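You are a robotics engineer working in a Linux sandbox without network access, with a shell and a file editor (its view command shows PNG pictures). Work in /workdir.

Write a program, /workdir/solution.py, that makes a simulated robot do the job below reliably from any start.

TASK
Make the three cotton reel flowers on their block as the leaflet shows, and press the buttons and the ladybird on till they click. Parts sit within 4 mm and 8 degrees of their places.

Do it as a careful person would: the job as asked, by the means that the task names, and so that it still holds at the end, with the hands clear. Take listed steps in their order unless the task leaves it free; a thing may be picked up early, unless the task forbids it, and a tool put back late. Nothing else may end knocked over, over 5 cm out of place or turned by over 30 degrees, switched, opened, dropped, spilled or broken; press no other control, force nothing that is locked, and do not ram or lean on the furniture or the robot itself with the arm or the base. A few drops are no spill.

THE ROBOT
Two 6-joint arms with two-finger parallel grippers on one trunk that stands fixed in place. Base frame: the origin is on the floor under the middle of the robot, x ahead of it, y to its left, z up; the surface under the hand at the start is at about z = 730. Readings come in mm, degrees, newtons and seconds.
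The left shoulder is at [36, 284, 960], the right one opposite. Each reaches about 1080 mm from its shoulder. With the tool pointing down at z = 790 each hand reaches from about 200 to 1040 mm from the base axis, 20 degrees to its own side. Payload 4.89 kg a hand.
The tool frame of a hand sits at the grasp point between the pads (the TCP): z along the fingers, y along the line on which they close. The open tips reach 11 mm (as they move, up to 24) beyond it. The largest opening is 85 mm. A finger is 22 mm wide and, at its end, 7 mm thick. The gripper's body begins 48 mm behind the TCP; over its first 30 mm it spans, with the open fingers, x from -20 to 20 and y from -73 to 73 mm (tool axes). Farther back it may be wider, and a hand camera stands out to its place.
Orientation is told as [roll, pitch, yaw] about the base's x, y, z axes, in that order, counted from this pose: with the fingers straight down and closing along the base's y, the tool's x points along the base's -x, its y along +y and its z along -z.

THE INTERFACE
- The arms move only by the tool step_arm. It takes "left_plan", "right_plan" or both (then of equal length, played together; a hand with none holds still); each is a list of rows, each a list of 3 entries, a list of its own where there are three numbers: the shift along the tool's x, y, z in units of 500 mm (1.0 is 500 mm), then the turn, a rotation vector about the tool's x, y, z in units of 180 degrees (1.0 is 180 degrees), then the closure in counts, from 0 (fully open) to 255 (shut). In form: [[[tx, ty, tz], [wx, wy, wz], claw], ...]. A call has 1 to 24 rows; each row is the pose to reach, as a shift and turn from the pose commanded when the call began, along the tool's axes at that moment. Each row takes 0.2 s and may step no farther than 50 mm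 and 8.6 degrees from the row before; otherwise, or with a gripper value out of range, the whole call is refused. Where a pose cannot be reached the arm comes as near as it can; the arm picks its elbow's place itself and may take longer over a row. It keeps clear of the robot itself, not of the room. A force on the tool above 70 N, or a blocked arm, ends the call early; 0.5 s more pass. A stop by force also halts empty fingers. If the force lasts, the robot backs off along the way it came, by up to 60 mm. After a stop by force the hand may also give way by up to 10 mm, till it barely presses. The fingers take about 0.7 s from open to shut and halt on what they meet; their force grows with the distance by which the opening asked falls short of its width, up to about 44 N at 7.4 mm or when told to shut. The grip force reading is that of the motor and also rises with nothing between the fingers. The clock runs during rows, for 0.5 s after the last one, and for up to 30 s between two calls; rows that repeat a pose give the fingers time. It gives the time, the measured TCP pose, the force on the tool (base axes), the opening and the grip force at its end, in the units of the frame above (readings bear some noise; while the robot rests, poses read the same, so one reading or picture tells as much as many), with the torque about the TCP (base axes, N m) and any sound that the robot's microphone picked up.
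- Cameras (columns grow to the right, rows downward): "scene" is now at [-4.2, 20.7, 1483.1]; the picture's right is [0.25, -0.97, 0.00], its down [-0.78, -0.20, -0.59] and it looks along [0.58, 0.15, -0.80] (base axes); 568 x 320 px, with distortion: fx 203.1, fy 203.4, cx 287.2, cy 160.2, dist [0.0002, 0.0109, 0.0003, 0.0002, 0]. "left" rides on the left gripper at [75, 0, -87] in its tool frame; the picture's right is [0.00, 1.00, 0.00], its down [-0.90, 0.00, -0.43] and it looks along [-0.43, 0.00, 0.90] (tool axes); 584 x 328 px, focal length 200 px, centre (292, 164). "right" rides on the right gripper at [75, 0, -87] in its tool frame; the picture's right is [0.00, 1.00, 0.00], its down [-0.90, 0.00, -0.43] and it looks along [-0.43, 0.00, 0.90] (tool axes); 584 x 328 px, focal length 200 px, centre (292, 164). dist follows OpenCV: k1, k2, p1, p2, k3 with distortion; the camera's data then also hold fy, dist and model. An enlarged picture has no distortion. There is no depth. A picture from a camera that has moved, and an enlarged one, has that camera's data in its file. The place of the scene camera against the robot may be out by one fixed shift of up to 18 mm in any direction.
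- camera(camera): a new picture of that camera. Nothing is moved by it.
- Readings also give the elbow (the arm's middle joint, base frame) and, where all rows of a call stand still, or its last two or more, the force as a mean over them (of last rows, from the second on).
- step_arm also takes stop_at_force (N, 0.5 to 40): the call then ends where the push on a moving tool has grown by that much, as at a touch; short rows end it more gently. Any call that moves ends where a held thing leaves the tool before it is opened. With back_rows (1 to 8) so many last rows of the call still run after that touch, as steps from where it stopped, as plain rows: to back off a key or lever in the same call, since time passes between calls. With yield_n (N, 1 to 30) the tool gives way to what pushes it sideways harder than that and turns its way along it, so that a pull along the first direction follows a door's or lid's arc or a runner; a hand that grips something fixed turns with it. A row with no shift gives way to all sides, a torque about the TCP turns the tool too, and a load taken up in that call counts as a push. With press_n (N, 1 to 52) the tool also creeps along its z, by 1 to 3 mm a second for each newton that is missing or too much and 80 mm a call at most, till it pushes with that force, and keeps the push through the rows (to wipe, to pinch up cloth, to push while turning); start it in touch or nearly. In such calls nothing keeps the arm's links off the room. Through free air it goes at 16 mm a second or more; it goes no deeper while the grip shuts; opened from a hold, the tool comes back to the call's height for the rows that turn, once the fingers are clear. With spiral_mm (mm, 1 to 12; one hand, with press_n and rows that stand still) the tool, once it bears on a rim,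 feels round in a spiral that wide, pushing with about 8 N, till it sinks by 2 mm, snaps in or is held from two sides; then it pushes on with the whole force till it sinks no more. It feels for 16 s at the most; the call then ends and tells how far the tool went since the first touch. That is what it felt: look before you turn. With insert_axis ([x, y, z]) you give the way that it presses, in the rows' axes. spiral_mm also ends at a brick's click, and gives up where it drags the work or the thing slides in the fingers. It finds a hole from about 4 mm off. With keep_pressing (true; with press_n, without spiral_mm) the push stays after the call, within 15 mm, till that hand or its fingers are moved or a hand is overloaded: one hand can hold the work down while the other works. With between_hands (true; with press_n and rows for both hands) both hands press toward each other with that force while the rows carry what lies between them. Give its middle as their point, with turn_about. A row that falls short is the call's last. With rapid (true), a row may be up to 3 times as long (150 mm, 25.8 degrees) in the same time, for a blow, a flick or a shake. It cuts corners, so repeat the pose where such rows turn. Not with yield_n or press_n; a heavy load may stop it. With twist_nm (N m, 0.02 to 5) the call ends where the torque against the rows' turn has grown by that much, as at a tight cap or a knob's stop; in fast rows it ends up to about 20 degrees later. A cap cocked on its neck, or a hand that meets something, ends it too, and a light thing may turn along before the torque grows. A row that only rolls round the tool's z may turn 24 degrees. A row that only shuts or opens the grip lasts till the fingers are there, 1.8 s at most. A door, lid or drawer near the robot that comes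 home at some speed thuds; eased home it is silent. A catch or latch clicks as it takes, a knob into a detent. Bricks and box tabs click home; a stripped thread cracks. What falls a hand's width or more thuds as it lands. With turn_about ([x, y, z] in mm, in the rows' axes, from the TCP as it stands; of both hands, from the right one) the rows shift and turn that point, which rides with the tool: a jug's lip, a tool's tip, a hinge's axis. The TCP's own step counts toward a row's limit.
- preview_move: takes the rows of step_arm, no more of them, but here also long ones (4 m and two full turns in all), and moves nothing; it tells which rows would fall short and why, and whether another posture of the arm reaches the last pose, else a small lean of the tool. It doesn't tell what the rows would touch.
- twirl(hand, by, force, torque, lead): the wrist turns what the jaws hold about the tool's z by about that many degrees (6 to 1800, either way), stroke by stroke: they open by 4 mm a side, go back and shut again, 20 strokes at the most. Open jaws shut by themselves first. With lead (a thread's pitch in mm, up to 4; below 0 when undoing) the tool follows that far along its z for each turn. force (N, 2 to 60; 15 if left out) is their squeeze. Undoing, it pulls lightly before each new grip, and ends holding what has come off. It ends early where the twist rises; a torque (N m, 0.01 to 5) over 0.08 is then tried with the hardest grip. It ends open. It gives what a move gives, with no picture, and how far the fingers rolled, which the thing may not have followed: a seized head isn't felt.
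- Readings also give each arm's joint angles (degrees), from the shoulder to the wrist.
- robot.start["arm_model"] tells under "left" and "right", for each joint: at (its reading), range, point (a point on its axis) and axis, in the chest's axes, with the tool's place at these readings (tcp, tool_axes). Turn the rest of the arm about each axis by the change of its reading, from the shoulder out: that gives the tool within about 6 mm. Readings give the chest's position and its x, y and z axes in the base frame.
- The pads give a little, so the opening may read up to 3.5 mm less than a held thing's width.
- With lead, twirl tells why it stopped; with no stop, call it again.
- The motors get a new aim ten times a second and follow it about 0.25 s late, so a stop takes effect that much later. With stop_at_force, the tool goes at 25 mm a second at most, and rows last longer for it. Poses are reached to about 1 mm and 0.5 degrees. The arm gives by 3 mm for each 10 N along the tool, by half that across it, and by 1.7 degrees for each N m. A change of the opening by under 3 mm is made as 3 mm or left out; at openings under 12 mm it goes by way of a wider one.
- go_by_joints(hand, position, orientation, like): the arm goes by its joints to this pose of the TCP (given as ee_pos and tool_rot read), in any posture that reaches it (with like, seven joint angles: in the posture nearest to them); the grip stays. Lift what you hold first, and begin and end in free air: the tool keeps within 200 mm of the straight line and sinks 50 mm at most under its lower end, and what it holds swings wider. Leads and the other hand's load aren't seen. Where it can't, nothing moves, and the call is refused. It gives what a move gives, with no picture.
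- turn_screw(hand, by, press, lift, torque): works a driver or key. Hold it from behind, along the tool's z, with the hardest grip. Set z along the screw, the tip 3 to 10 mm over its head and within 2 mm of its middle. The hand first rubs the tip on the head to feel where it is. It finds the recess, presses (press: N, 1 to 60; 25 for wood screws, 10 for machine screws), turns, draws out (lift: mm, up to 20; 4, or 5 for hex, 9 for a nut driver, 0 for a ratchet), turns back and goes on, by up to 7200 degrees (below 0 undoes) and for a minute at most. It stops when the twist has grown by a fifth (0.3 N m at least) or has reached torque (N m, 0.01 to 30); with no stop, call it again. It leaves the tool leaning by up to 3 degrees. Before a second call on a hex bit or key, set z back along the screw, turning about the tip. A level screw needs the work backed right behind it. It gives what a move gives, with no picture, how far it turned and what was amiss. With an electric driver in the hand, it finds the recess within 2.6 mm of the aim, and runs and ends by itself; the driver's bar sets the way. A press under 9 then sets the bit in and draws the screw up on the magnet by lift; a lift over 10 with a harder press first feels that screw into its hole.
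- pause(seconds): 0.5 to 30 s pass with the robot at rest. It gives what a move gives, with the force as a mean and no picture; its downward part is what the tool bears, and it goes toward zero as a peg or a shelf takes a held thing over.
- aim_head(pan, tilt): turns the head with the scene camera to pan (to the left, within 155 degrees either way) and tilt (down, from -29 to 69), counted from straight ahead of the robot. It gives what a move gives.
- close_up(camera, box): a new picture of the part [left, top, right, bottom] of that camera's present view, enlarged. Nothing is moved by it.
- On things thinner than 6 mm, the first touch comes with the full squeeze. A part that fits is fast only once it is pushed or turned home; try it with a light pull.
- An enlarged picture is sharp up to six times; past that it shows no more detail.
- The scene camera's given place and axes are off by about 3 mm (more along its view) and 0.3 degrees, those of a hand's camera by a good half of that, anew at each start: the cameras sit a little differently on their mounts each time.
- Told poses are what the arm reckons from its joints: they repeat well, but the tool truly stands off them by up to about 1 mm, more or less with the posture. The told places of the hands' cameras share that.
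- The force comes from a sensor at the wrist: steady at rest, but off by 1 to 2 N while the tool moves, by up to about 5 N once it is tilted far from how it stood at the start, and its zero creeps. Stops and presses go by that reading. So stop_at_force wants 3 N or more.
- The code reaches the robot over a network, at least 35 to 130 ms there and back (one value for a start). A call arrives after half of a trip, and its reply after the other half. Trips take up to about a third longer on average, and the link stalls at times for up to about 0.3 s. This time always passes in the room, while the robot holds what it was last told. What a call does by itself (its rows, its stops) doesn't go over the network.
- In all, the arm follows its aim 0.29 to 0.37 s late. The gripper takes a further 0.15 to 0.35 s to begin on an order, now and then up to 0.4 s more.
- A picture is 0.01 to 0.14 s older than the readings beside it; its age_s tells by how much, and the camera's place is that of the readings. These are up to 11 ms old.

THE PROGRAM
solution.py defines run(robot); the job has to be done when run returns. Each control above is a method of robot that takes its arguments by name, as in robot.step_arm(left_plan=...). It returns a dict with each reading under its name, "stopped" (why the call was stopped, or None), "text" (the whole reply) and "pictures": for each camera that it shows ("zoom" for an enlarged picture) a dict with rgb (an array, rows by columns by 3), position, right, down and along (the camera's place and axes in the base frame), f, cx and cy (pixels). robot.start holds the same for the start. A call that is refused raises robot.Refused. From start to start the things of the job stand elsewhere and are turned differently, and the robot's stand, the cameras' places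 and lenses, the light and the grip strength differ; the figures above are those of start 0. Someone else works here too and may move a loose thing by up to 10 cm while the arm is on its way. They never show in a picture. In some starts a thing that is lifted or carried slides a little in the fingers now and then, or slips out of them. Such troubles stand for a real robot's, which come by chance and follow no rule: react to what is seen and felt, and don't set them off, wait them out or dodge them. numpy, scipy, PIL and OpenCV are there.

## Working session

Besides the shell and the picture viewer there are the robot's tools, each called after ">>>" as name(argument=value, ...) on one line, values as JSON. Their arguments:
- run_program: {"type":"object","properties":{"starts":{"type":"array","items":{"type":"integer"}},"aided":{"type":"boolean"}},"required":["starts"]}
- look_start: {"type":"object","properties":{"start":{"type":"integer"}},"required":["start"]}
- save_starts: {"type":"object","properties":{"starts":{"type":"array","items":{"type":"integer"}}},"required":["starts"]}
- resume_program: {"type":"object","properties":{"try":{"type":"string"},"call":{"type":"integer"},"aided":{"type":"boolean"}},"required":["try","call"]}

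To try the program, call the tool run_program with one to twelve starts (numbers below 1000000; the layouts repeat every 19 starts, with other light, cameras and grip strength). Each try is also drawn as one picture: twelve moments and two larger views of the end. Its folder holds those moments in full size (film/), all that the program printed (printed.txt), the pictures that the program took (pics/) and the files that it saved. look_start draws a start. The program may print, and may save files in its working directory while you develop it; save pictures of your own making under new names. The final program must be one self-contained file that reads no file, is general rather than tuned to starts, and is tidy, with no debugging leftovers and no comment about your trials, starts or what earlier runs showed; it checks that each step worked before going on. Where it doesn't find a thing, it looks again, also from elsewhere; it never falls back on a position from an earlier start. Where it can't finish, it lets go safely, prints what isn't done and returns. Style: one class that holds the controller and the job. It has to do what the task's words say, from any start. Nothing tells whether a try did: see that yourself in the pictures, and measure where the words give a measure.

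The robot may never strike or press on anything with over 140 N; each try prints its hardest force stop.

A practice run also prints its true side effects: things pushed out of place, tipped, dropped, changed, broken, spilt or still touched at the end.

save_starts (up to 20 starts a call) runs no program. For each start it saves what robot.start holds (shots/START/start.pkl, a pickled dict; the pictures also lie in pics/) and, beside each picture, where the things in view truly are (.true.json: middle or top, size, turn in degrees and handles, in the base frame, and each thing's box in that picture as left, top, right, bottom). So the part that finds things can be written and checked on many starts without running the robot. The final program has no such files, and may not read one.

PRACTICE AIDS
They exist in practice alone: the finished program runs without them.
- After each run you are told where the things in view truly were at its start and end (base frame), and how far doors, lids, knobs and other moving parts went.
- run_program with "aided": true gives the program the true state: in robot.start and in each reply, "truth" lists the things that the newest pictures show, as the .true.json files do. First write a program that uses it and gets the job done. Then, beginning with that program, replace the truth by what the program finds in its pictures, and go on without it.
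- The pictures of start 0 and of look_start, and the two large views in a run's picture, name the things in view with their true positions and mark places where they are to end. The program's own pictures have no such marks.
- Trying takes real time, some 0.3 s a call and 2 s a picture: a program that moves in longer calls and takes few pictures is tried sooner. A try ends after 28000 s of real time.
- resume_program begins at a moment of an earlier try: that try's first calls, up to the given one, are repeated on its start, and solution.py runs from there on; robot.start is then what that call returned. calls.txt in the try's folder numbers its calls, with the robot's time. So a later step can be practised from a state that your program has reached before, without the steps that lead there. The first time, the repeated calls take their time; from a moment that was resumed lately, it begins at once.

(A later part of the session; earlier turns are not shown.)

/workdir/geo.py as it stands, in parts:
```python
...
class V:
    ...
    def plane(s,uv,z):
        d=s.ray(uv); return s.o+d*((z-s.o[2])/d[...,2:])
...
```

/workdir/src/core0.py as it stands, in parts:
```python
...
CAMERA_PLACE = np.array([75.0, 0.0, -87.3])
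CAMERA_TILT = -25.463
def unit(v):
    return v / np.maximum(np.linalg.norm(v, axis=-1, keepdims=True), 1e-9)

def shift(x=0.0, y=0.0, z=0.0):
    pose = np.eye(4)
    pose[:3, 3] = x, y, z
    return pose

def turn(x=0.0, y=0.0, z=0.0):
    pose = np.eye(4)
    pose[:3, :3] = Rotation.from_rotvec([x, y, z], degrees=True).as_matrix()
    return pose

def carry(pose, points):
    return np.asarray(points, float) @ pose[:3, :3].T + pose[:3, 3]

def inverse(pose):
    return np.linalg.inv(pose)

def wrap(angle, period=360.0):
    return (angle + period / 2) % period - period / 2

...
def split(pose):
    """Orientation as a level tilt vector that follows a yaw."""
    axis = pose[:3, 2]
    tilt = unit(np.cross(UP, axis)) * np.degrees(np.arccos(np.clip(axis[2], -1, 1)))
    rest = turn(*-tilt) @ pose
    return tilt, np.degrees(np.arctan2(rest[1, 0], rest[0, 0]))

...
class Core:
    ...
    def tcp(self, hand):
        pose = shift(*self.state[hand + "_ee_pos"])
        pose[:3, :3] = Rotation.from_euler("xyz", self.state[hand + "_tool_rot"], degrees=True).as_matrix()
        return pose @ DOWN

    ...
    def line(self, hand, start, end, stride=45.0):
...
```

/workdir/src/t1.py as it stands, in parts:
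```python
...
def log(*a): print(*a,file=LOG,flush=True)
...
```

View /workdir/pics/m.png

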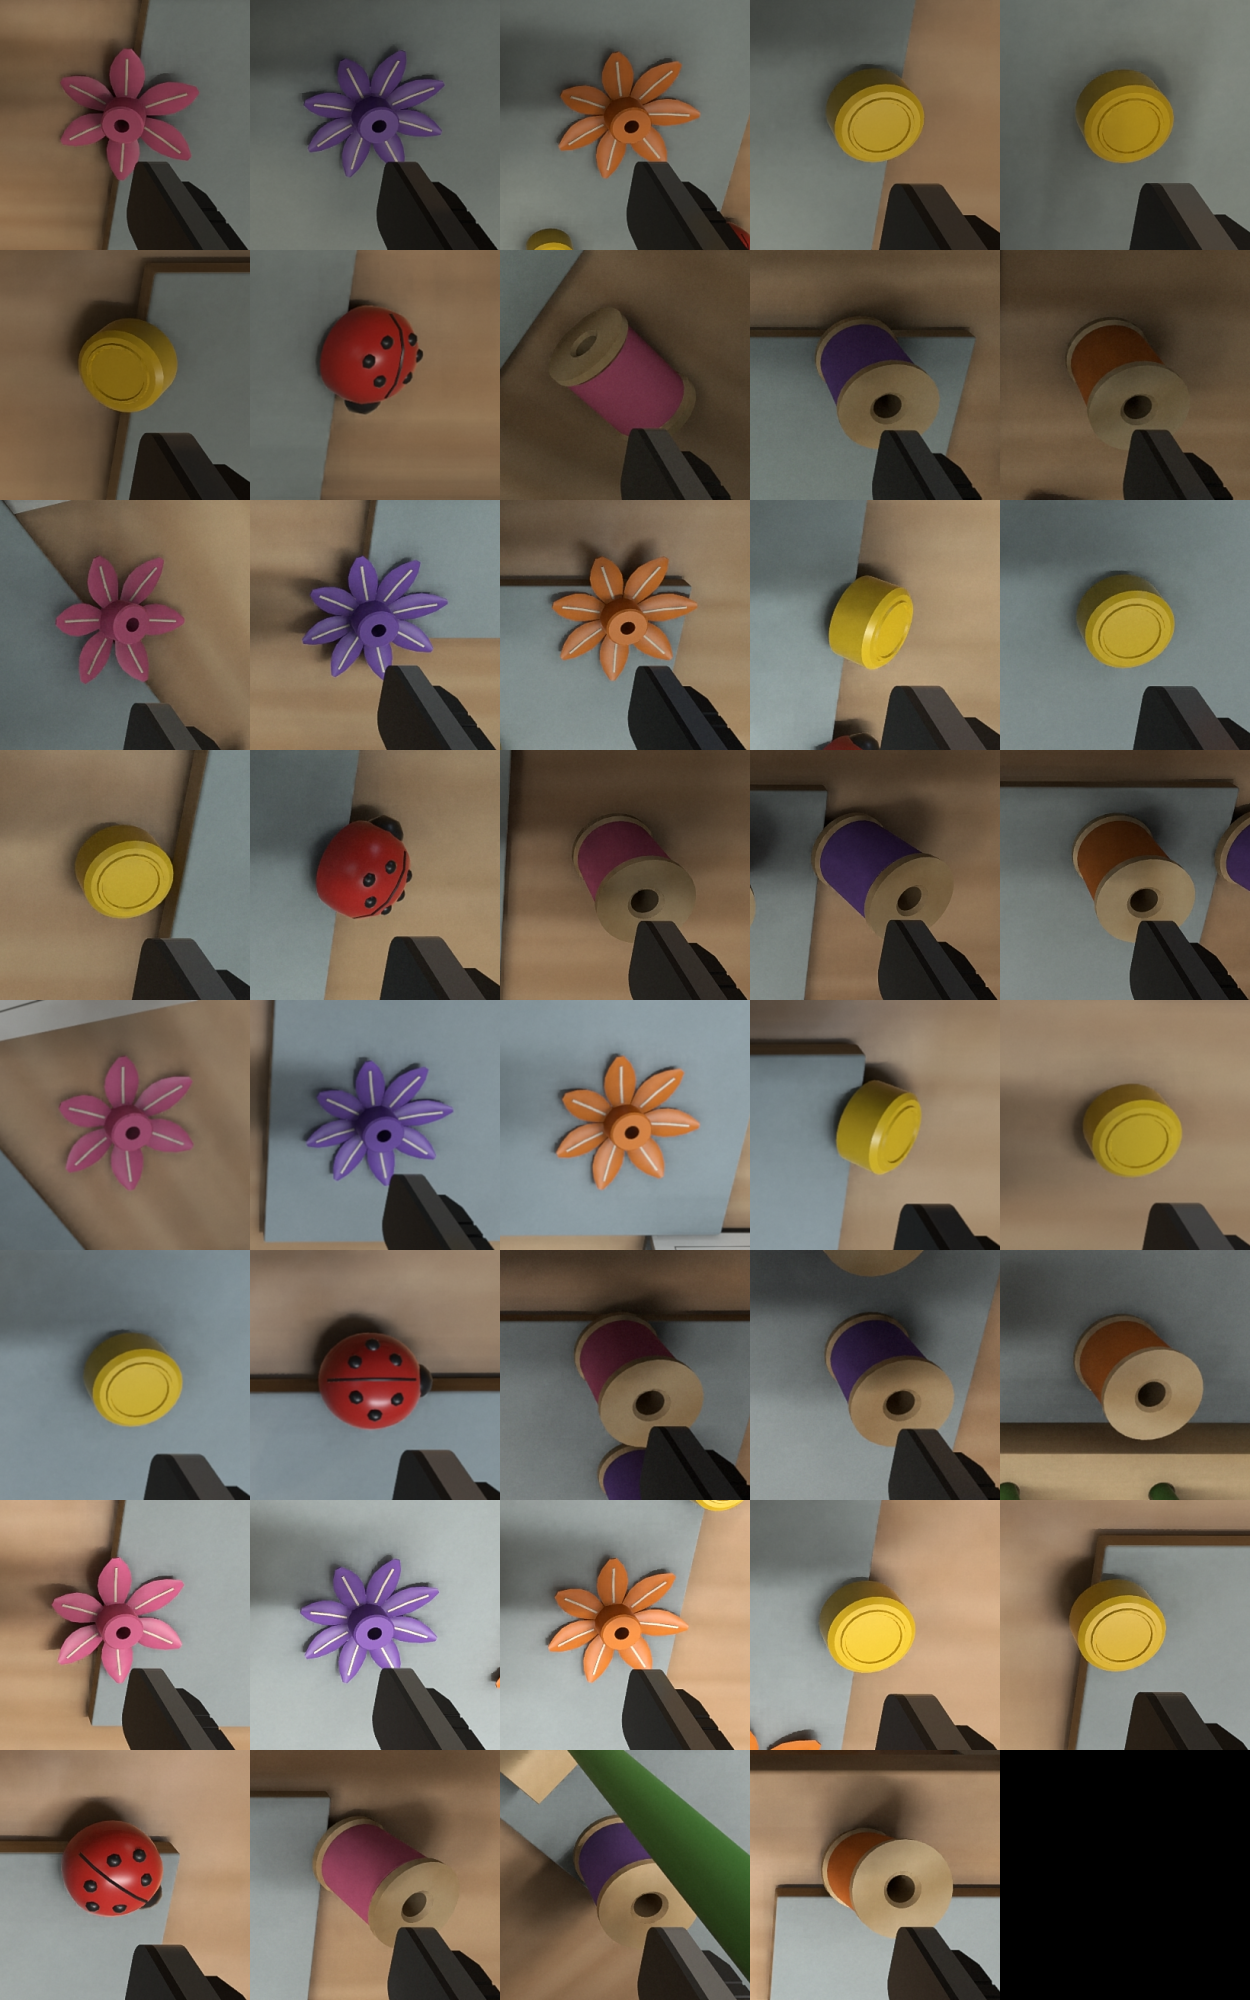

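```bash
cd /workdir && cat > t_col.py <<'E'
import pickle,cv2,numpy as np,glob
def chroma(rgb,e=5):
    im=np.log(cv2.GaussianBlur(rgb.astype(np.float32),(0,0),1.0)+e); return np.dstack([im[...,0]-im[...,1],im[...,2]-im[...,1]])
S=130
def canvas():
    c=np.full((520,480,3),255,np.uint8)
    for g in np.arange(-2,3,.5):
        cv2.line(c,(int(190+g*S),0),(int(190+g*S),520),(200,200,200) if g else (0,0,0)); cv2.line(c,(0,int(260-g*S)),(480,int(260-g*S)),(200,200,200) if g else (0,0,0))
    return c
tags=['pink tin','purple tin','orange tin','button','lady','pink cotton','purple cotton','orange cotton','stem','block','tile']
H={t:np.zeros((520,480)) for t in tags}; C={t:np.zeros((520,480,3)) for t in tags}
for f in sorted(glob.glob('runs/011_start*/data.pkl')):
    V=pickle.load(open(f,'rb'))['views']; W={}
    for h in('left','right','scene'):
        px=np.concatenate([chroma(v['pic']['rgb'])[60:220,150:430].reshape(-1,2) for v in V if v['hand']==h and v['tag'] in('block','tile')])
        px=px[(px[:,0]>.1)&(px[:,1]<-.1)]; W[h]=np.median(px,0)
    print(f[9:16],{h:w.round(2).tolist() for h,w in W.items()})
    for v in V:
        for t in tags:
            if t in v['tag']:
                rgb=v['pic']['rgb']; m=rgb.max(2)>30; c=(chroma(rgb)-W[v['hand']])[m]
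                u=np.clip(190+c[:,0]*S,0,479).astype(int); w=np.clip(260-c[:,1]*S,0,519).astype(int)
                np.add.at(H[t],(w,u),1); np.add.at(C[t],(w,u),rgb[m][:,::-1]/rgb[m].max(1,keepdims=True)*230.)
ims=[]
for t in tags:
    c=canvas(); a=np.clip(np.log10(H[t]+.1)/2.2,0,1)[...,None]; c=(c*(1-a)+a*C[t]/np.maximum(H[t],1)[...,None]).astype(np.uint8); cv2.putText(c,t,(5,20),0,.7,(0,0,0)); ims.append(c)
ims.append(ims[0]*0)
cv2.imwrite('pics/m.png',cv2.resize(np.vstack([np.hstack(ims[i:i+4]) for i in(0,4,8)]),None,fx=.8,fy=.8,interpolation=cv2.INTER_AREA))
E
python3 t_col.py
```

```text
start19 {'left': [0.25, -0.2800000011920929], 'right': [0.25999999046325684, -0.2800000011920929], 'scene': [0.20999999344348907, -0.25]}
start20 {'left': [0.2199999988079071, -0.30000001192092896], 'right': [0.2199999988079071, -0.27000001072883606], 'scene': [0.20999999344348907, -0.28999999165534973]}
start21 {'left': [0.23999999463558197, -0.33000001311302185], 'right': [0.23000000417232513, -0.2800000011920929], 'scene': [0.23999999463558197, -0.30000001192092896]}
start22 {'left': [0.20999999344348907, -0.3199999928474426], 'right': [0.25, -0.3499999940395355], 'scene': [0.25999999046325684, -0.3499999940395355]}
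start23 {'left': [0.20999999344348907, -0.28999999165534973], 'right': [0.1899999976158142, -0.28999999165534973], 'scene': [0.20000000298023224, -0.30000001192092896]}
start24 {'left': [0.23000000417232513, -0.28999999165534973], 'right': [0.17000000178813934, -0.23000000417232513], 'scene': [0.2199999988079071, -0.27000001072883606]}
start25 {'left': [0.23000000417232513, -0.28999999165534973], 'right': [0.2800000011920929, -0.3199999928474426], 'scene': [0.20000000298023224, -0.25]}
start26 {'left': [0.1899999976158142, -0.28999999165534973], 'right': [0.2199999988079071, -0.3100000023841858], 'scene': [0.2199999988079071, -0.28999999165534973]}
start27 {'left': [0.2199999988079071, -0.28999999165534973], 'right': [0.2199999988079071, -0.27000001072883606], 'scene': [0.18000000715255737, -0.25999999046325684]}
start28 {'left': [0.2199999988079071, -0.33000001311302185], 'right': [0.25999999046325684, -0.3799999952316284], 'scene': [0.23000000417232513, -0.33000001311302185]}
```

View /workdir/pics/m.png

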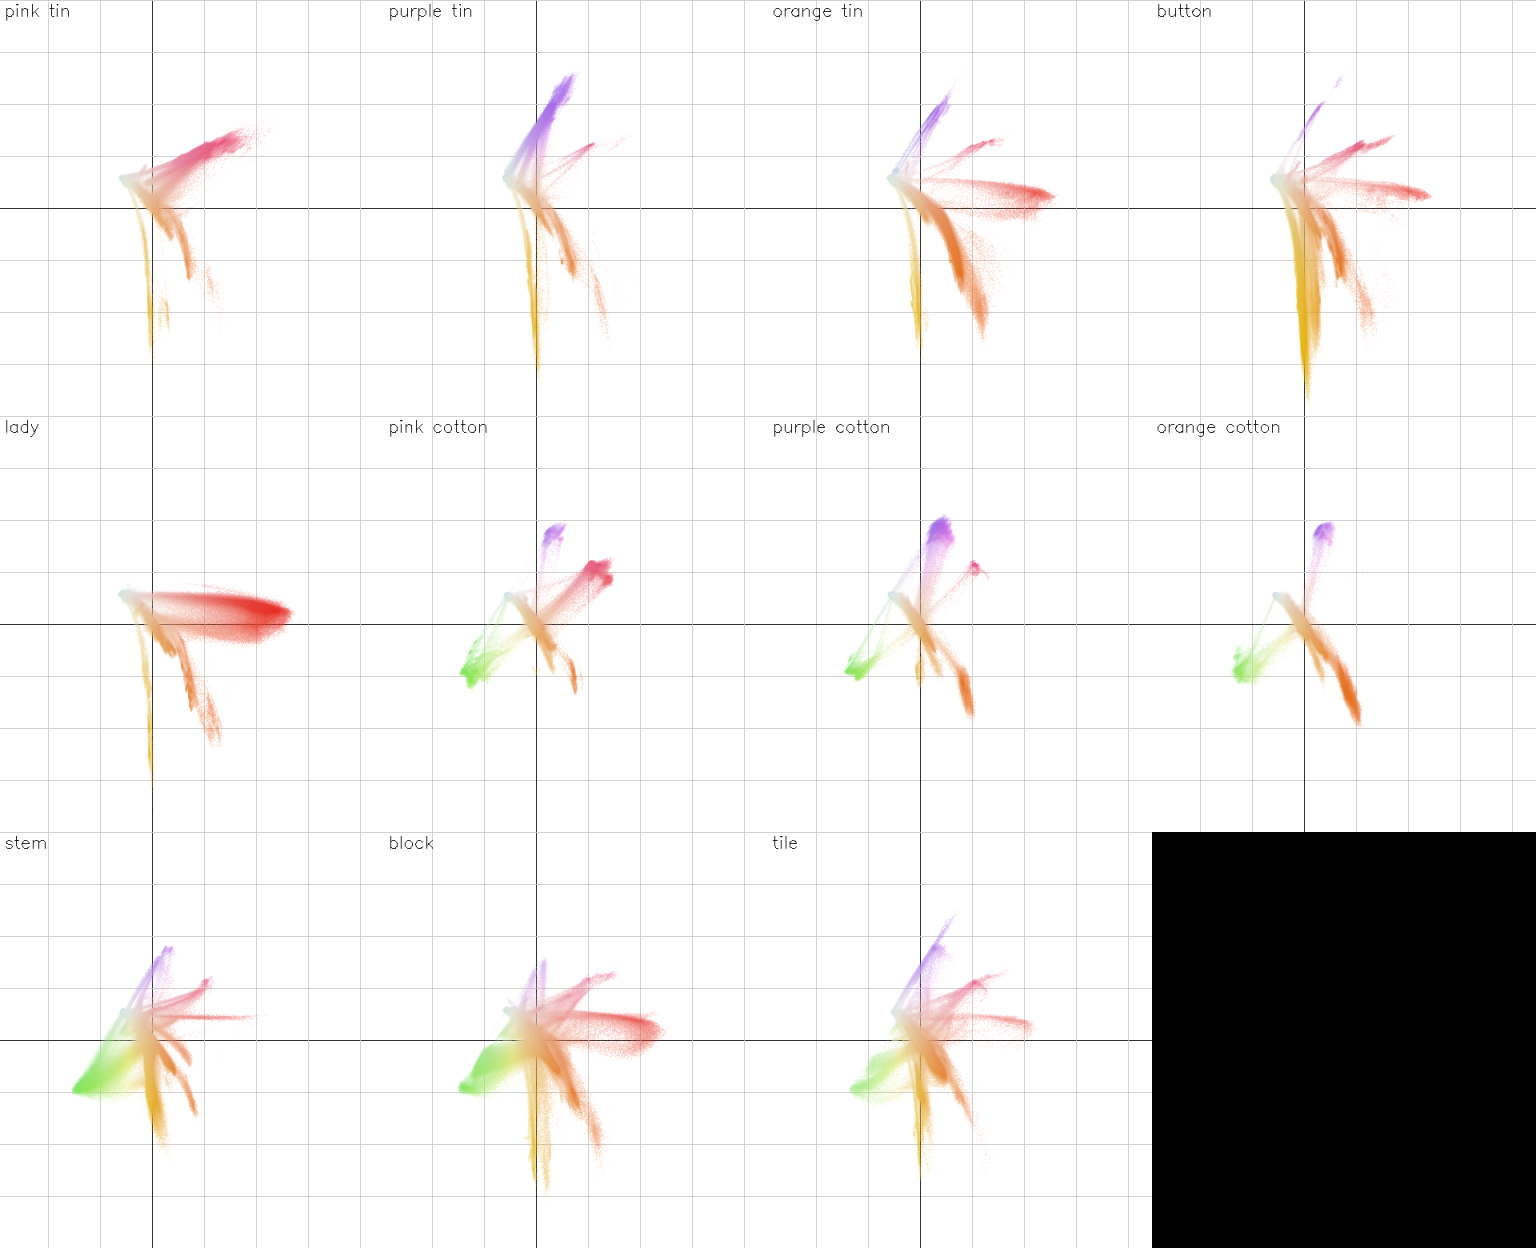

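```bash
cd /workdir && cat > src/vis0.py <<'E'

WOOD = np.array([0.23, -0.29])
HUES = {"purple": (38, 85, 0.35), "pink": (5, 38, 0.4), "red": (-25, 3, 0.7), "orange": (-66, -35, 0.72),
        "yellow": (-97, -68, 0.6), "green": (-160, -100, 0.2)}
HOLES = (-82.0, 0.0, 82.0)
LEAVES = np.array([(x + dx, dy, 0) for x in HOLES for dx, dy in ((-17.6, 21.1), (15.7, 22.8), (-13.4, -23.8))])
MOUNT = shift(*CAMERA_PLACE) @ turn(y=CAMERA_TILT) @ turn(z=90)
OWN, TIMBER, DARK = 1, 2, 3


def project(view, points):
    local = (points - view.pose[:3, 3]) @ view.pose[:3, :3]
    return local[..., :2] / np.maximum(local[..., 2:], 1) * view.focal + view.centre

def rays(view, pixels):
    flat = (np.asarray(pixels, float) - view.centre) / view.focal
    return unit(np.concatenate([flat, np.ones_like(flat[..., :1])], -1) @ view.pose[:3, :3].T)

def at_height(view, pixels, height):
    along, eye = rays(view, pixels), view.pose[:3, 3]
    return eye + along * (height - eye[2]) / np.minimum(along[..., 2:], -0.02)

def sample(image, pixels):
    return ndimage.map_coordinates(image, [pixels[..., 1], pixels[..., 0]], order=1, mode="nearest")

def make_view(picture, tcp=None):
    logs = np.log(cv2.GaussianBlur(picture["rgb"].astype(np.float32), (0, 0), 0.9) + 5)
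    pose = shift(*picture["position"])
    pose[:3, :3] = Rotation.from_matrix(np.c_[picture["right"], picture["down"], picture["along"]]).as_matrix()
    if tcp is not None:
        pose[:3, 3] = tcp[:3, 3] - pose[:3, :3] @ inverse(MOUNT)[:3, 3]
    return Record(pose=pose, told=pose, focal=picture["f"], centre=np.array([picture["cx"], picture["cy"]]) - 0.5,
                  light=logs.mean(2), tint=logs[..., ::2] - logs[..., 1:2], maps={}, rgb=picture["rgb"])

def likeness(view, colour):
    if colour not in view.maps:
        low, high, least = HUES[colour]
        red, blue = view.tint[..., 0], view.tint[..., 1]
        low, high = np.radians([low, high])
        sides = np.minimum(blue * np.cos(low) - red * np.sin(low), red * np.sin(high) - blue * np.cos(high))
        view.maps[colour] = np.minimum(np.hypot(red, blue) - least, 3 * sides).astype(np.float32)
    return view.maps[colour]

def blobs(view, colour, height):
    mask = cv2.morphologyEx((likeness(view, colour) > 0).astype(np.uint8), cv2.MORPH_OPEN, np.ones((2, 2)), anchor=(0, 0)) if 0 else (likeness(view, colour) > 0)
    labels, _ = ndimage.label(mask)
    found = []
    for number, box in enumerate(ndimage.find_objects(labels), 1):
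        rows, columns = np.nonzero(labels[box] == number)
        if len(rows) < 10:
            continue
        pixels = np.c_[columns + box[1].start, rows + box[0].start]
        points = at_height(view, pixels, height)
        depth = (points - view.pose[:3, 3]) @ view.pose[:3, 2]
        areas = depth ** 3 / view.focal ** 2 / (view.pose[2, 3] - height)
        middle = areas @ points / areas.sum()
        cut = pixels.min() == 0 or (pixels.max(0) + 1 == mask.shape[::-1]).any()
        found.append(Record(middle=middle, area=areas.sum(), points=points, pixels=pixels, cut=cut, view=view))
    return found

def match_leaves(points, slack):
    best, most = None, 0
    spots, model = points[:, 0] + 1j * points[:, 1], LEAVES[:, 0] + 1j * LEAVES[:, 1]
    for a, b in itertools.combinations(spots, 2):
        for c, d in itertools.permutations(model, 2):
            if abs(c - d) > 60 and abs(abs(a - b) - abs(c - d)) < slack:
                spin = (a - b) / (c - d) / abs((a - b) / (c - d))
                middle = (a + b - spin * (c + d)) / 2
                gaps = abs((middle + spin * model)[:, None] - spots).min(1)
                score = np.maximum(1 - (gaps / slack) ** 2 / 4, 0).sum()
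                if score > most:
                    best, most = shift(middle.real, middle.imag, points[0, 2]) @ turn(z=np.degrees(np.angle(spin))), score
    return best, most

def solid(points, label=OWN, plane=None):
    return Record(points=np.array(points, float), label=label, plane=plane)

def lathe(profile, count=32):
    angles = np.linspace(0, 2 * np.pi, count, endpoint=False)
    return np.array([(r * np.cos(a), r * np.sin(a), z) for r, z in profile for a in angles])

def facing(z, sign):
    return np.array([0, 0, sign, -sign * z], float)

def opening_mark(radius, z, sign):
    return solid(lathe([(radius, z)], 20), DARK, facing(z, sign))

def layers(solids, eye):
    """The solids of a shape from the farthest to the nearest."""
    ahead = [s.plane is not None and s.plane[:3] @ eye + s.plane[3] > 0 for s in solids]
    return [s for s, a in zip(solids[::-1], ahead[::-1]) if not a and s.plane is not None] + [s for s, a in zip(solids, ahead) if a or s.plane is None]

def draw(shape, pose, view, scale=1.0):
    """Paints a shape's labels as the view would show them; also gives each solid's outline."""
    size = (np.array(view.light.shape) * scale).astype(int)
    labels, outlines = np.zeros(size, np.uint8), []
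    for piece in layers(shape.solids, carry(inverse(pose), view.pose[:3, 3])):
        pixels = (project(view, carry(pose, piece.points)) + 0.5) * scale - 0.5
        hull = cv2.convexHull(pixels.astype(np.float32), returnPoints=False)[:, 0]
        cv2.fillConvexPoly(labels, np.round(np.clip(pixels[hull], -4000, 4000) * 16).astype(np.int32), piece.label, shift=4)
        outlines.append((piece.label, piece.points[hull]))
    return labels, outlines

def find_edges(shape, pose, view, reach):
    """Pairs points on the shape's visible outlines with the nearest fitting edge in the picture."""
    labels, outlines = draw(shape, pose, view)
    points, onward, inner = [], [], []
    for label, loop in outlines:
        loop = np.vstack([loop, loop[:1]])
        length = np.r_[0, np.cumsum(np.linalg.norm(np.diff(loop, axis=0), axis=1))]
        marks = np.arange(0.5, length[-1] - 0.5, shape.spacing)
        points.append(np.stack([np.interp(marks, length, c) for c in loop.T], 1))
        onward.append(np.stack([np.interp(marks + 0.4, length, c) - np.interp(marks - 0.4, length, c) for c in loop.T], 1))
        inner.append(np.full(len(marks), label))
    points, onward, inner = np.vstack(points), np.vstack(onward), np.concatenate(inner)
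    pixels = project(view, carry(pose, points))
    normal = unit(project(view, carry(pose, points + onward)) - pixels) @ [[0, -1], [1, 0]]
    size = ((carry(pose, points) - view.pose[:3, 3]) @ view.pose[:3, 2]) / view.focal
    inside, outside = (ndimage.map_coordinates(labels, (pixels + d * normal).T[::-1], order=0, cval=9) for d in (-1.6, 2.2))
    keep = (inside == inner) & (outside != inner) & (outside != 9)
    points, pixels, normal, size, inner, outside = (a[keep] for a in (points, pixels, normal, size, inner, outside))
    if not keep.any():
        return None
    steps = np.arange(-np.ceil(reach / np.median(size)) - 3, np.ceil(reach / np.median(size)) + 3.1, 0.5)
    track = pixels[:, None] + steps[:, None] * normal[:, None]
    own = sample(likeness(view, shape.colour), track)
    slopes = [ndimage.gaussian_filter1d(a, 1.5, order=1, mode="nearest") * 6 for a in
              (np.tanh(own / 0.5), sample(view.light, track), sample(view.tint[..., 0], track), sample(view.tint[..., 1], track))]
    any_edge = np.sqrt(slopes[1] ** 2 / 4 + slopes[2] ** 2 + slopes[3] ** 2)
    near_own = ndimage.maximum_filter1d(own, 13) > -0.05
    strength = np.select([(inner == OWN)[:, None], (outside == OWN)[:, None], (inner == DARK)[:, None]],
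                         [np.minimum(-slopes[0], 2 * any_edge) * near_own, np.minimum(slopes[0], 2 * any_edge) * near_own, slopes[1] / 2], any_edge / 2)
    score = strength * np.exp(-0.5 * (steps * size[:, None] / reach) ** 2)
    peak = score[:, 3:-3].argmax(1) + 3
    left, top, right = (strength[np.arange(len(peak)), peak + d] for d in (-2, 0, 2))
    offset = steps[peak] + np.clip((right - left) / np.maximum(4 * top - 2 * left - 2 * right, 1e-6), -1, 1)
    return Record(view=view, points=points, normal=normal * size[:, None], found=pixels + offset[:, None] * normal,
                  weight=np.clip(top / 0.12 - 0.3, 0, 1), inner=inner, outside=outside)

def misses(edges, pose):
    return np.concatenate([((project(e.view, carry(pose, e.points)) - e.found) * e.normal).sum(1) for e in edges])

def refine(shape, pose, views, reaches=(3, 2, 1.2, 0.7, 0.5), spread=(20, 20, 20, 60, 60, 60), pivot=None, debug=None):
    """Moves a pose till the shape's outlines lie on the pictures' edges; gives it with the share of them that do."""
    pivot = pose @ shift(z=shape.height / 2) if pivot is None else pivot
    rest, change = inverse(pivot) @ pose, np.zeros(6)
    def moved(x):
        return pivot @ shift(*x[:3]) @ turn(*x[3:]) @ rest
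    for reach in reaches:
        edges = [e for e in (find_edges(shape, moved(change), view, reach) for view in views) if e]
        if not edges:
            return pose, 0.0
        weight = np.concatenate([e.weight for e in edges])
        for _ in range(4):
            error = misses(edges, moved(change))
            slope = np.stack([misses(edges, moved(change + 0.01 * d)) - error for d in np.eye(6)], 1) / 0.01
            trust = weight / (1 + (error / (0.25 * reach)) ** 2)
            prior = 1.0 / np.square(spread)
            change = change - np.linalg.solve(slope.T * trust @ slope + np.diag(prior), slope.T * trust @ error + prior * change)
    if debug is not None: debug[:] = edges
    return moved(change), float(np.mean(weight * (abs(misses(edges, moved(change))) < 0.45)))
E
cat > vlib.py <<'E'
import pickle,glob,sys,time
exec(open('/workdir/src/core0.py').read()); exec(open('/workdir/src/vis0.py').read())
np.set_printoptions(suppress=True,precision=2,linewidth=200)
def load(s):
    d=pickle.load(open(glob.glob(f'/workdir/runs/011_start{s}/data.pkl')[0],'rb')); V=d['views']
    for v in V: v['v']=make_view(v['pic'],v['tcp']) if v['tag']!='scene' else None
    cal={}
    for h in('left','right','scene'):
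        px=np.concatenate([v['v'].tint[60:220,150:430].reshape(-1,2) for v in V if v['hand']==h and v['tag'] in('block','tile')])
        px=px[(px[:,0]>.1)&(px[:,1]<-.1)]; w=np.median(px,0)-WOOD
        for v in V:
            if v['hand']==h and v['v']: v['v'].tint=(v['v'].tint-w).astype(np.float32)
        if h=='scene': continue
        vs=[v['v'] for v in V if v['hand']==h and v['tag']=='block']; data=[]
        for v in vs:
            L=[b for b in blobs(v,'green',766) if 90<b.area<190 and not b.cut]
            if len(L)<3: continue
            B,sc=match_leaves(np.array([b.middle for b in L]),4)
            if sc>6: B0=B
            v.L=L
        for v in vs:
            L=getattr(v,'L',[]); Am=np.median([b.area for b in L])
            for b in L:
                g=np.linalg.norm(carry(B0,LEAVES)-b.middle,axis=1)
                if g.min()<10 and abs(b.area/Am-1)<.07: data.append((v,project(v,b.middle),g.argmin()))
        def res(x):
            M=shift(*x[:3])@turn(*x[3:6]); B=B0@shift(*x[6:9])@turn(z=x[9]); W=carry(B,LEAVES)
            for v in vs: v.pose=v.told@M
            return np.r_[np.ravel([(at_height(v,uv,B[2,3])-W[j])[:2] for v,uv,j in data]),x[:3]*.1,x[3:6],x[8]*.3]
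        r=least_squares(res,np.zeros(10),loss='soft_l1',f_scale=.3); res(r.x)
        M=shift(*r.x[:3])@turn(*r.x[3:6]); B=B0@shift(*r.x[6:9])@turn(z=r.x[9])
        cal[h]=(r.x[:6],B[:3,3],split(B)[1],len(data),np.sqrt(np.mean(r.fun[:-7]**2)),Am)
        for v in V:
            if v['hand']==h: v['v'].pose=v['v'].told@M; v['v'].maps={}
    return V,d['truth'],cal
def groups(V,key):
    return [(v['truth'],[V[i+k]['v'] for k in(1,2,3)]) for i,v in enumerate(V) if v['tag']=='wide' and key in v['truth']['name'] and i+3<len(V) and V[i+3]['tag']==v['truth']['name']]
def overlay(shape,pose,view,half=None,size=300,reach=.6):
    e=find_edges(shape,pose,view,reach); c=project(view,carry(pose,[0,0,shape.height/2])); z=(pose[:3,3]-view.pose[:3,3])@view.pose[:3,2]
    r=(half or shape.radius*1.5)*view.focal/z; k=size/2/r
    im=cv2.warpAffine(view.rgb[...,::-1].copy(),np.array([[k,0,size/2-k*c[0]],[0,k,size/2-k*c[1]]]),(size,size),flags=cv2.INTER_CUBIC)
    im=cv2.convertScaleAbs(im,alpha=min(2.5,130/max(np.median(im),1)))
    if e:
        for p,w,m in zip(project(view,carry(pose,e.points)),e.weight,misses([e],pose)):
            cv2.circle(im,tuple(np.round(((p-c)*k+size/2)*16).astype(int)),16,(0,255,0) if w>.5 and abs(m)<.45 else (255,0,0) if w<=.5 else (0,0,255),-1,shift=4)
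    return im
def sheet(ims,cols,name='/workdir/pics/m.png'):
    ims=list(ims)
    while len(ims)%cols: ims.append(ims[0]*0)
    cv2.imwrite(name,np.vstack([np.hstack(ims[i:i+cols]) for i in range(0,len(ims),cols)]))
if __name__=='__main__':
    for s in range(19,29):
        V,T,cal=load(s); print(s,[t['centre'] for t in T if 'block' in t['name']])
        for h in cal: print('  ',h,*[np.round(x,2) for x in cal[h]])
E
python3 vlib.py
```

```text
19 [[452.0, 192.0, 751.0]]
   left [-0.77 -2.1   2.72  0.27  0.15  0.22] [451.49 191.02 766.34] 36.53 49 0.14 114.93
   right [ 0.1   0.2   0.41 -0.1   0.03 -0.09] [452.27 191.75 766.35] 36.68 46 0.15 113.07
20 [[465.0, 153.0, 751.0]]
   left [ 0.59 -0.31  5.25  0.01  0.05 -0.28] [464.56 153.24 765.83] -97.87 45 0.13 108.22
   right [ 2.08 -1.39 -1.09 -0.02 -0.02 -0.07] [464.37 153.14 766.12] -97.78 43 0.13 99.65
21 [[508.0, 80.0, 751.0]]
   left [ 1.55 -1.64 -1.02 -0.22  0.03  0.13] [507.44  79.31 766.12] 33.14 46 0.14 113.11
   right [-0.22 -0.52 -1.07  0.08 -0.   -0.  ] [508.12  78.67 766.18] 33.15 50 0.1 110.87
22 [[556.0, 203.0, 751.0]]
   left [ 1.91 -1.18  1.25 -0.09  0.07 -0.08] [556.12 202.48 766.3 ] 104.4 44 0.12 112.95
   right [ 0.4   1.04  0.53 -0.35  0.03  0.04] [555.92 202.63 766.44] 104.51 39 0.13 117.52
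23 [[407.0, 110.0, 751.0]]
   left [-0.99 -0.31 -2.3  -0.19 -0.08  0.02] [407.35 110.35 766.3 ] 129.67 47 0.11 107.48
   right [ 0.1   1.08  0.89 -0.01  0.13  0.03] [407.26 110.43 766.61] 129.74 48 0.11 114.92
24 [[435.0, 120.0, 751.0]]
   left [-0.77  0.08  4.46  0.06 -0.06 -0.02] [435.22 120.07 765.88] -104.83 45 0.12 114.01
   right [-0.76 -0.85  1.    0.05  0.   -0.07] [435.13 120.42 766.93] -104.84 43 0.16 107.82
25 [[472.0, 66.0, 751.0]]
   left [-0.71 -0.77 -0.31 -0.21  0.18 -0.14] [471.44  66.06 766.01] -95.49 44 0.13 104.55
   right [ 1.12  0.82  1.58  0.08 -0.07  0.02] [471.67  65.75 765.76] -95.5 49 0.1 107.56
26 [[512.0, 250.0, 751.0]]
   left [ 1.07  1.83  0.17 -0.03 -0.09  0.03] [512.78 249.96 766.03] 171.27 42 0.12 110.61
   right [ 1.57  1.58  0.6   0.07 -0.08  0.14] [512.74 250.01 765.72] 171.46 40 0.12 115.68
27 [[496.0, 138.0, 751.0]]
   left [-0.92 -0.6   2.68  0.03 -0.07 -0.02] [496.13 138.13 766.39] -140.88 47 0.1 112.31
   right [ 0.5  -0.2  -1.32 -0.12  0.04  0.1 ] [496.92 137.75 765.83] -141.29 47 0.14 106.91
28 [[471.0, 145.0, 751.0]]
   left [ 0.57  0.79  0.58  0.12 -0.03 -0.06] [471.35 144.84 765.9 ] -11.92 42 0.11 107.51
   right [-0.1  -0.49  1.11  0.04  0.    0.01] [471.24 144.53 766.23] -11.72 43 0.13 110.25
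```

```bash
cd /workdir && cat > src/vis1.py <<'E'

def shape(kind, colour, solids, radius, height, spacing=1.0, period=0.0, **more):
    return Record(kind=kind, colour=colour, solids=solids, radius=radius, height=height, spacing=spacing, period=period, **more)

def button_shape(q=(11, 8.3, 9.6, 10.4)):
    body = solid(lathe([(q[0], 0), (q[0], q[1]), (q[2], q[3])]))
    return shape("button", "yellow", [body, opening_mark(2.7, 0, -1)], 11, 10.5)

def ladybird_shape(q=(12.3, 12.5, 5.5, 11.2, 9, 8.5, 12, 4.5, 14, 10.5, 5, 4.8, 4.9, -3.5, 12.8, 8.7, 1.6, 11.5, 4.3, 6.5, 12.2, 1.7)):
    def ball(centre, radius):
        return lathe([(radius * np.cos(a), radius * np.sin(a)) for a in np.radians(np.arange(-75, 76, 25))], 12) + centre
    solids = [solid(lathe([(q[0], 0), (q[1], q[2]), (q[3], q[4]), (q[5], q[6]), (q[7], q[8])]))]
    head = ball((0, -q[9], q[10]), q[11])
    solids.append(solid(head[np.hypot(head[:, 0], head[:, 1]) > np.interp(head[:, 2], [0, q[2], q[4], q[6]], [q[0], q[1], q[3], q[5]]) - 0.6], DARK, np.array([0, -0.95, 0.3, -13])))
    for x, y, z in np.reshape(q[12:21], (3, 3)):
        for spot in np.array([(x, y, z), (-x, y, z)]):
            normal = unit(spot - (0, 0, -1))
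            solids.append(solid(ball(spot, q[21]), DARK, np.r_[normal, -normal @ spot]))
    return shape("ladybird", "red", solids + [opening_mark(2.7, 0, -1)], 12.5, 14.5, period=360.0)

def flower_shape(colour, count, q=(4, 5.5, 5.5, 3.8, 1, 2, 2.5, 3, 4, 5, 29, 8, 12, 2.9)):
    petal = np.array([(r, s * w, z) for r, w, z in zip((8, 13, 18, 24, q[10]), q[:5], q[5:10]) for s in (-1, 1)])
    solids = [solid(carry(turn(z=360 * k / count), petal)) for k in range(count)]
    solids += [solid(lathe([(q[11], 0), (q[11], q[12])], 20)), opening_mark(q[13], q[12], 1), opening_mark(q[13], 0, -1)]
    return shape("flower", colour, solids, 29, 12, 1.5, 360 / count)

def reel_shape(colour, q=(14, 15.5, 3, 4.5, 39)):
    solids = [solid(lathe([(q[0], q[2]), (q[0], 40 - q[2])])),
              solid(lathe([(q[1], 40 - q[2]), (q[1], 40)]), TIMBER, facing(40 - q[2], 1)), opening_mark(q[3], q[4], 1),
              solid(lathe([(q[1], 0), (q[1], q[2])]), TIMBER, facing(q[2], -1)), opening_mark(q[3], 40 - q[4], -1)]
    return shape("reel", colour, solids, 15.5, 40, 1.3)

def stem_shape(length, q=(4, 19, 2.5, 1.5, 1.5)):
    solids = [solid(lathe([(q[0], 0), (q[0], length - q[1])], 20)),
              solid(lathe([(q[2], length - q[1]), (q[2], length - q[3]), (q[4], length)], 20), TIMBER, facing(length - q[1], 1))]
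    return shape("stem", "green", solids, 4, length, 1.2)

def meeting_point(views, pixels):
    across = [np.eye(3) - np.outer(r, r) for r in (rays(v, p) for v, p in zip(views, pixels))]
    return np.linalg.solve(sum(across), sum(a @ v.pose[:3, 3] for a, v in zip(across, views)))

def patch(shape, view, near, scale):
    """The shape's colour round a place, reduced by scale."""
    mask = cv2.resize(likeness(view, shape.colour), None, fx=scale, fy=scale, interpolation=cv2.INTER_AREA) > 0
    labels, count = ndimage.label(mask)
    if not count:
        return None
    numbers = np.arange(1, count + 1)
    middles = np.array(ndimage.center_of_mass(mask, labels, numbers))[:, ::-1]
    reach = np.hypot(shape.radius, shape.height / 2) * scale * view.focal / ((near - view.pose[:3, 3]) @ view.pose[:3, 2])
    gaps = np.linalg.norm(middles - project(view, near) * scale, axis=1)
    chief = np.argmax(ndimage.sum(mask, labels, numbers) * np.exp(-(gaps / reach) ** 2))
    return np.isin(labels, numbers[np.linalg.norm(middles - middles[chief], axis=1) < reach])

def search(shape, views, near, scale=0.25, keep=4):
    """Finds the pose of a loose part from several views, whichever way it lies."""
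    masks = [patch(shape, view, near, scale) for view in views]
    if any(mask is None for mask in masks):
        return None, 0.0
    middles = [np.argwhere(mask).mean(0)[::-1] for mask in masks]
    middle = meeting_point(views, [(m + 0.5) / scale - 0.5 for m in middles])
    def overlap(pose):
        shares, aims = [], []
        for view, mask, seen in zip(views, masks, middles):
            pixels = np.argwhere(draw(shape, pose, view, scale)[0] == OWN)[:, ::-1]
            slide = seen - pixels.mean(0) if len(pixels) else np.zeros(2)
            common = sample(mask.astype(np.float32), pixels + slide).sum()
            shares.append(common / (len(pixels) + mask.sum() - common))
            aims.append(project(view, carry(pose, [0, 0, shape.height / 2])) + slide / scale)
        return np.mean(shares), shift(*meeting_point(views, aims) - carry(pose, [0, 0, shape.height / 2])) @ pose
    tilts = {"reel": (20, 90), "flower": (20, 162), "button": (35, 90, 145), "ladybird": (32, 148)}[shape.kind]
    axes = [turn(), turn(x=180)][:1 if shape.kind == "reel" else 2]
    axes += [turn(z=a) @ turn(y=t) @ turn(z=-a) for t in tilts for a in range(0, 360, 20 if t == 90 else 45)]
    spins = np.arange(0, shape.period or 1, 10 if shape.kind == "flower" else 45)
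    ranked = sorted((max((overlap(shift(*middle) @ axis @ turn(z=spin) @ shift(z=-shape.height / 2)) for spin in spins), key=lambda o: o[0])
                     for axis in axes), key=lambda o: -o[0])
    results = []
    for _, pose in ranked[:keep]:
        pose, share = refine(shape, pose, views)
        if shape.kind == "ladybird":
            pose = max((overlap(pose @ turn(z=spin)) for spin in range(0, 360, 10)), key=lambda o: o[0])[1]
            pose, share = refine(shape, pose, views)
        results.append((pose, share, overlap(pose)[0]))
    pose, share, cover = max(results, key=lambda r: r[1] * r[2])
    return pose, share, cover
E
cat > t_fit.py <<'E'
from vlib import *
exec(open('/workdir/src/vis1.py').read())
SH={'button':button_shape(),'lady':ladybird_shape()}
for c,n in(('pink',6),('purple',8),('orange',7)): SH[c+' tin']=flower_shape(c,n); SH[c+' cotton']=reel_shape(c)
if __name__=='__main__':
  keys=sys.argv[1].split(','); ims=[]; R={}
  for s in range(19,29):
    V,T,cal=load(s)
    for k,sh in SH.items():
        if not any(x in k for x in keys): continue
        for t,vs in groups(V,k):
            t0=time.time(); pose,share,cover=search(sh,vs,np.array(t['centre'])+[3,-2,2]); tilt,yaw=split(pose)
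            R.setdefault(k,[]).append((s,t,pose))
            print(s,k,carry(pose,[0,0,sh.height/2])-t['centre'],'tilt %.1f/%d'%(np.linalg.norm(tilt),t['tilt']),'yaw %.1f'%wrap(yaw-t['yaw'],sh.period) if sh.period else '','%.2f %.2f %.1fs'%(share,cover,time.time()-t0))
            ims.append(overlay(sh,pose,vs[1],np.hypot(sh.radius,sh.height/2)*1.15,250))
  sheet(ims,6); pickle.dump(R,open('fit_%s.pkl'%keys[0],'wb'))
E
python3 t_fit.py button,lady
```

```text
19 button [0.2  0.57 1.28] tilt 1.9/0  0.85 0.92 0.1s
19 button [0.23 0.3  1.37] tilt 2.0/0  0.95 0.93 0.1s
19 button [0.16 0.2  1.51] tilt 0.3/0  0.84 0.85 0.1s
19 lady [-1.28 -0.17 -5.53] tilt 144.3/0 yaw -28.2 0.62 0.75 0.7s
20 button [-0.69  0.34  0.88] tilt 3.0/0  0.84 0.91 0.1s
20 button [-0.76  0.16  1.03] tilt 4.7/0  0.75 0.68 0.1s
20 button [-0.44 -0.21  0.8 ] tilt 2.4/0  0.85 0.80 0.1s
20 lady [-1.95 -2.61 -5.78] tilt 145.8/28 yaw -58.1 0.53 0.76 0.7s
21 button [ 0.62 -0.89  1.22] tilt 1.8/0  0.87 0.93 0.1s
21 button [ 0.2  -0.98  1.  ] tilt 0.7/0  0.85 0.88 0.1s
21 button [ 0.62 -1.5   1.11] tilt 1.3/0  0.90 0.82 0.1s
21 lady [ 1.05 -1.5   0.84] tilt 35.3/34 yaw 3.4 0.61 0.77 0.7s
22 button [-0.13  0.02  1.14] tilt 2.4/0  0.88 0.92 0.2s
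22 button [-0.27  0.09  1.13] tilt 1.7/0  0.91 0.84 0.1s
22 button [-0.37  0.04  0.26] tilt 37.7/40  0.92 0.94 0.1s
22 lady [-0.94  0.72 -0.33] tilt 28.4/28 yaw 0.8 0.69 0.76 0.7s
23 button [ 0.49 -0.15  0.08] tilt 38.2/41  0.91 0.94 0.2s
23 button [ 0.23 -0.05  1.08] tilt 3.7/0  0.84 0.89 0.1s
23 button [ 0.3  -0.49  1.16] tilt 3.2/0  0.87 0.92 0.1s
23 lady [ 0.98 -0.3   0.14] tilt 36.5/36 yaw 6.9 0.74 0.78 0.7s
24 button [-0.2   0.35 -0.08] tilt 37.9/40  0.88 0.93 0.1s
24 button [0.5  0.21 1.32] tilt 2.0/0  0.96 0.92 0.1s
24 button [0.36 0.38 1.38] tilt 5.0/0  0.86 0.83 0.1s
24 lady [ 0.39 -1.51  0.32] tilt 31.7/31 yaw 0.2 0.60 0.74 0.7s
25 button [ 0.04 -0.24  0.62] tilt 3.8/0  0.85 0.90 0.1s
25 button [-0.02 -0.23  0.8 ] tilt 2.1/0  0.84 0.86 0.1s
25 button [-0.17 -0.23  0.9 ] tilt 0.4/0  0.92 0.92 0.1s
25 lady [-0.51 -2.78 -6.88] tilt 145.5/23 yaw 137.5 0.64 0.78 0.7s
26 button [-0.68  0.02  0.09] tilt 38.2/38  0.90 0.93 0.1s
26 button [0.03 0.19 0.54] tilt 3.8/0  0.86 0.84 0.1s
26 button [-0.18 -0.02  0.55] tilt 0.6/0  0.96 0.90 0.1s
26 lady [-0.52  2.31 -5.61] tilt 144.9/0 yaw 42.0 0.56 0.73 0.7s
27 button [ 0.7  -0.25  0.78] tilt 4.7/0  0.67 0.88 0.1s
27 button [ 0.18 -0.52  0.9 ] tilt 3.6/0  0.73 0.93 0.1s
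27 lady [-0.91 -2.44 -6.04] tilt 153.1/0 yaw -177.0 0.50 0.77 0.7s
28 button [ 0.11 -0.32  0.81] tilt 3.5/0  0.84 0.76 0.1s
28 button [ 0.04 -0.29  1.2 ] tilt 2.9/0  0.87 0.77 0.1s
28 button [0.38 0.2  1.39] tilt 0.7/0  0.85 0.88 0.1s
28 lady [-0.26 -1.8  -6.  ] tilt 146.1/0 yaw 44.3 0.61 0.76 0.7s
```

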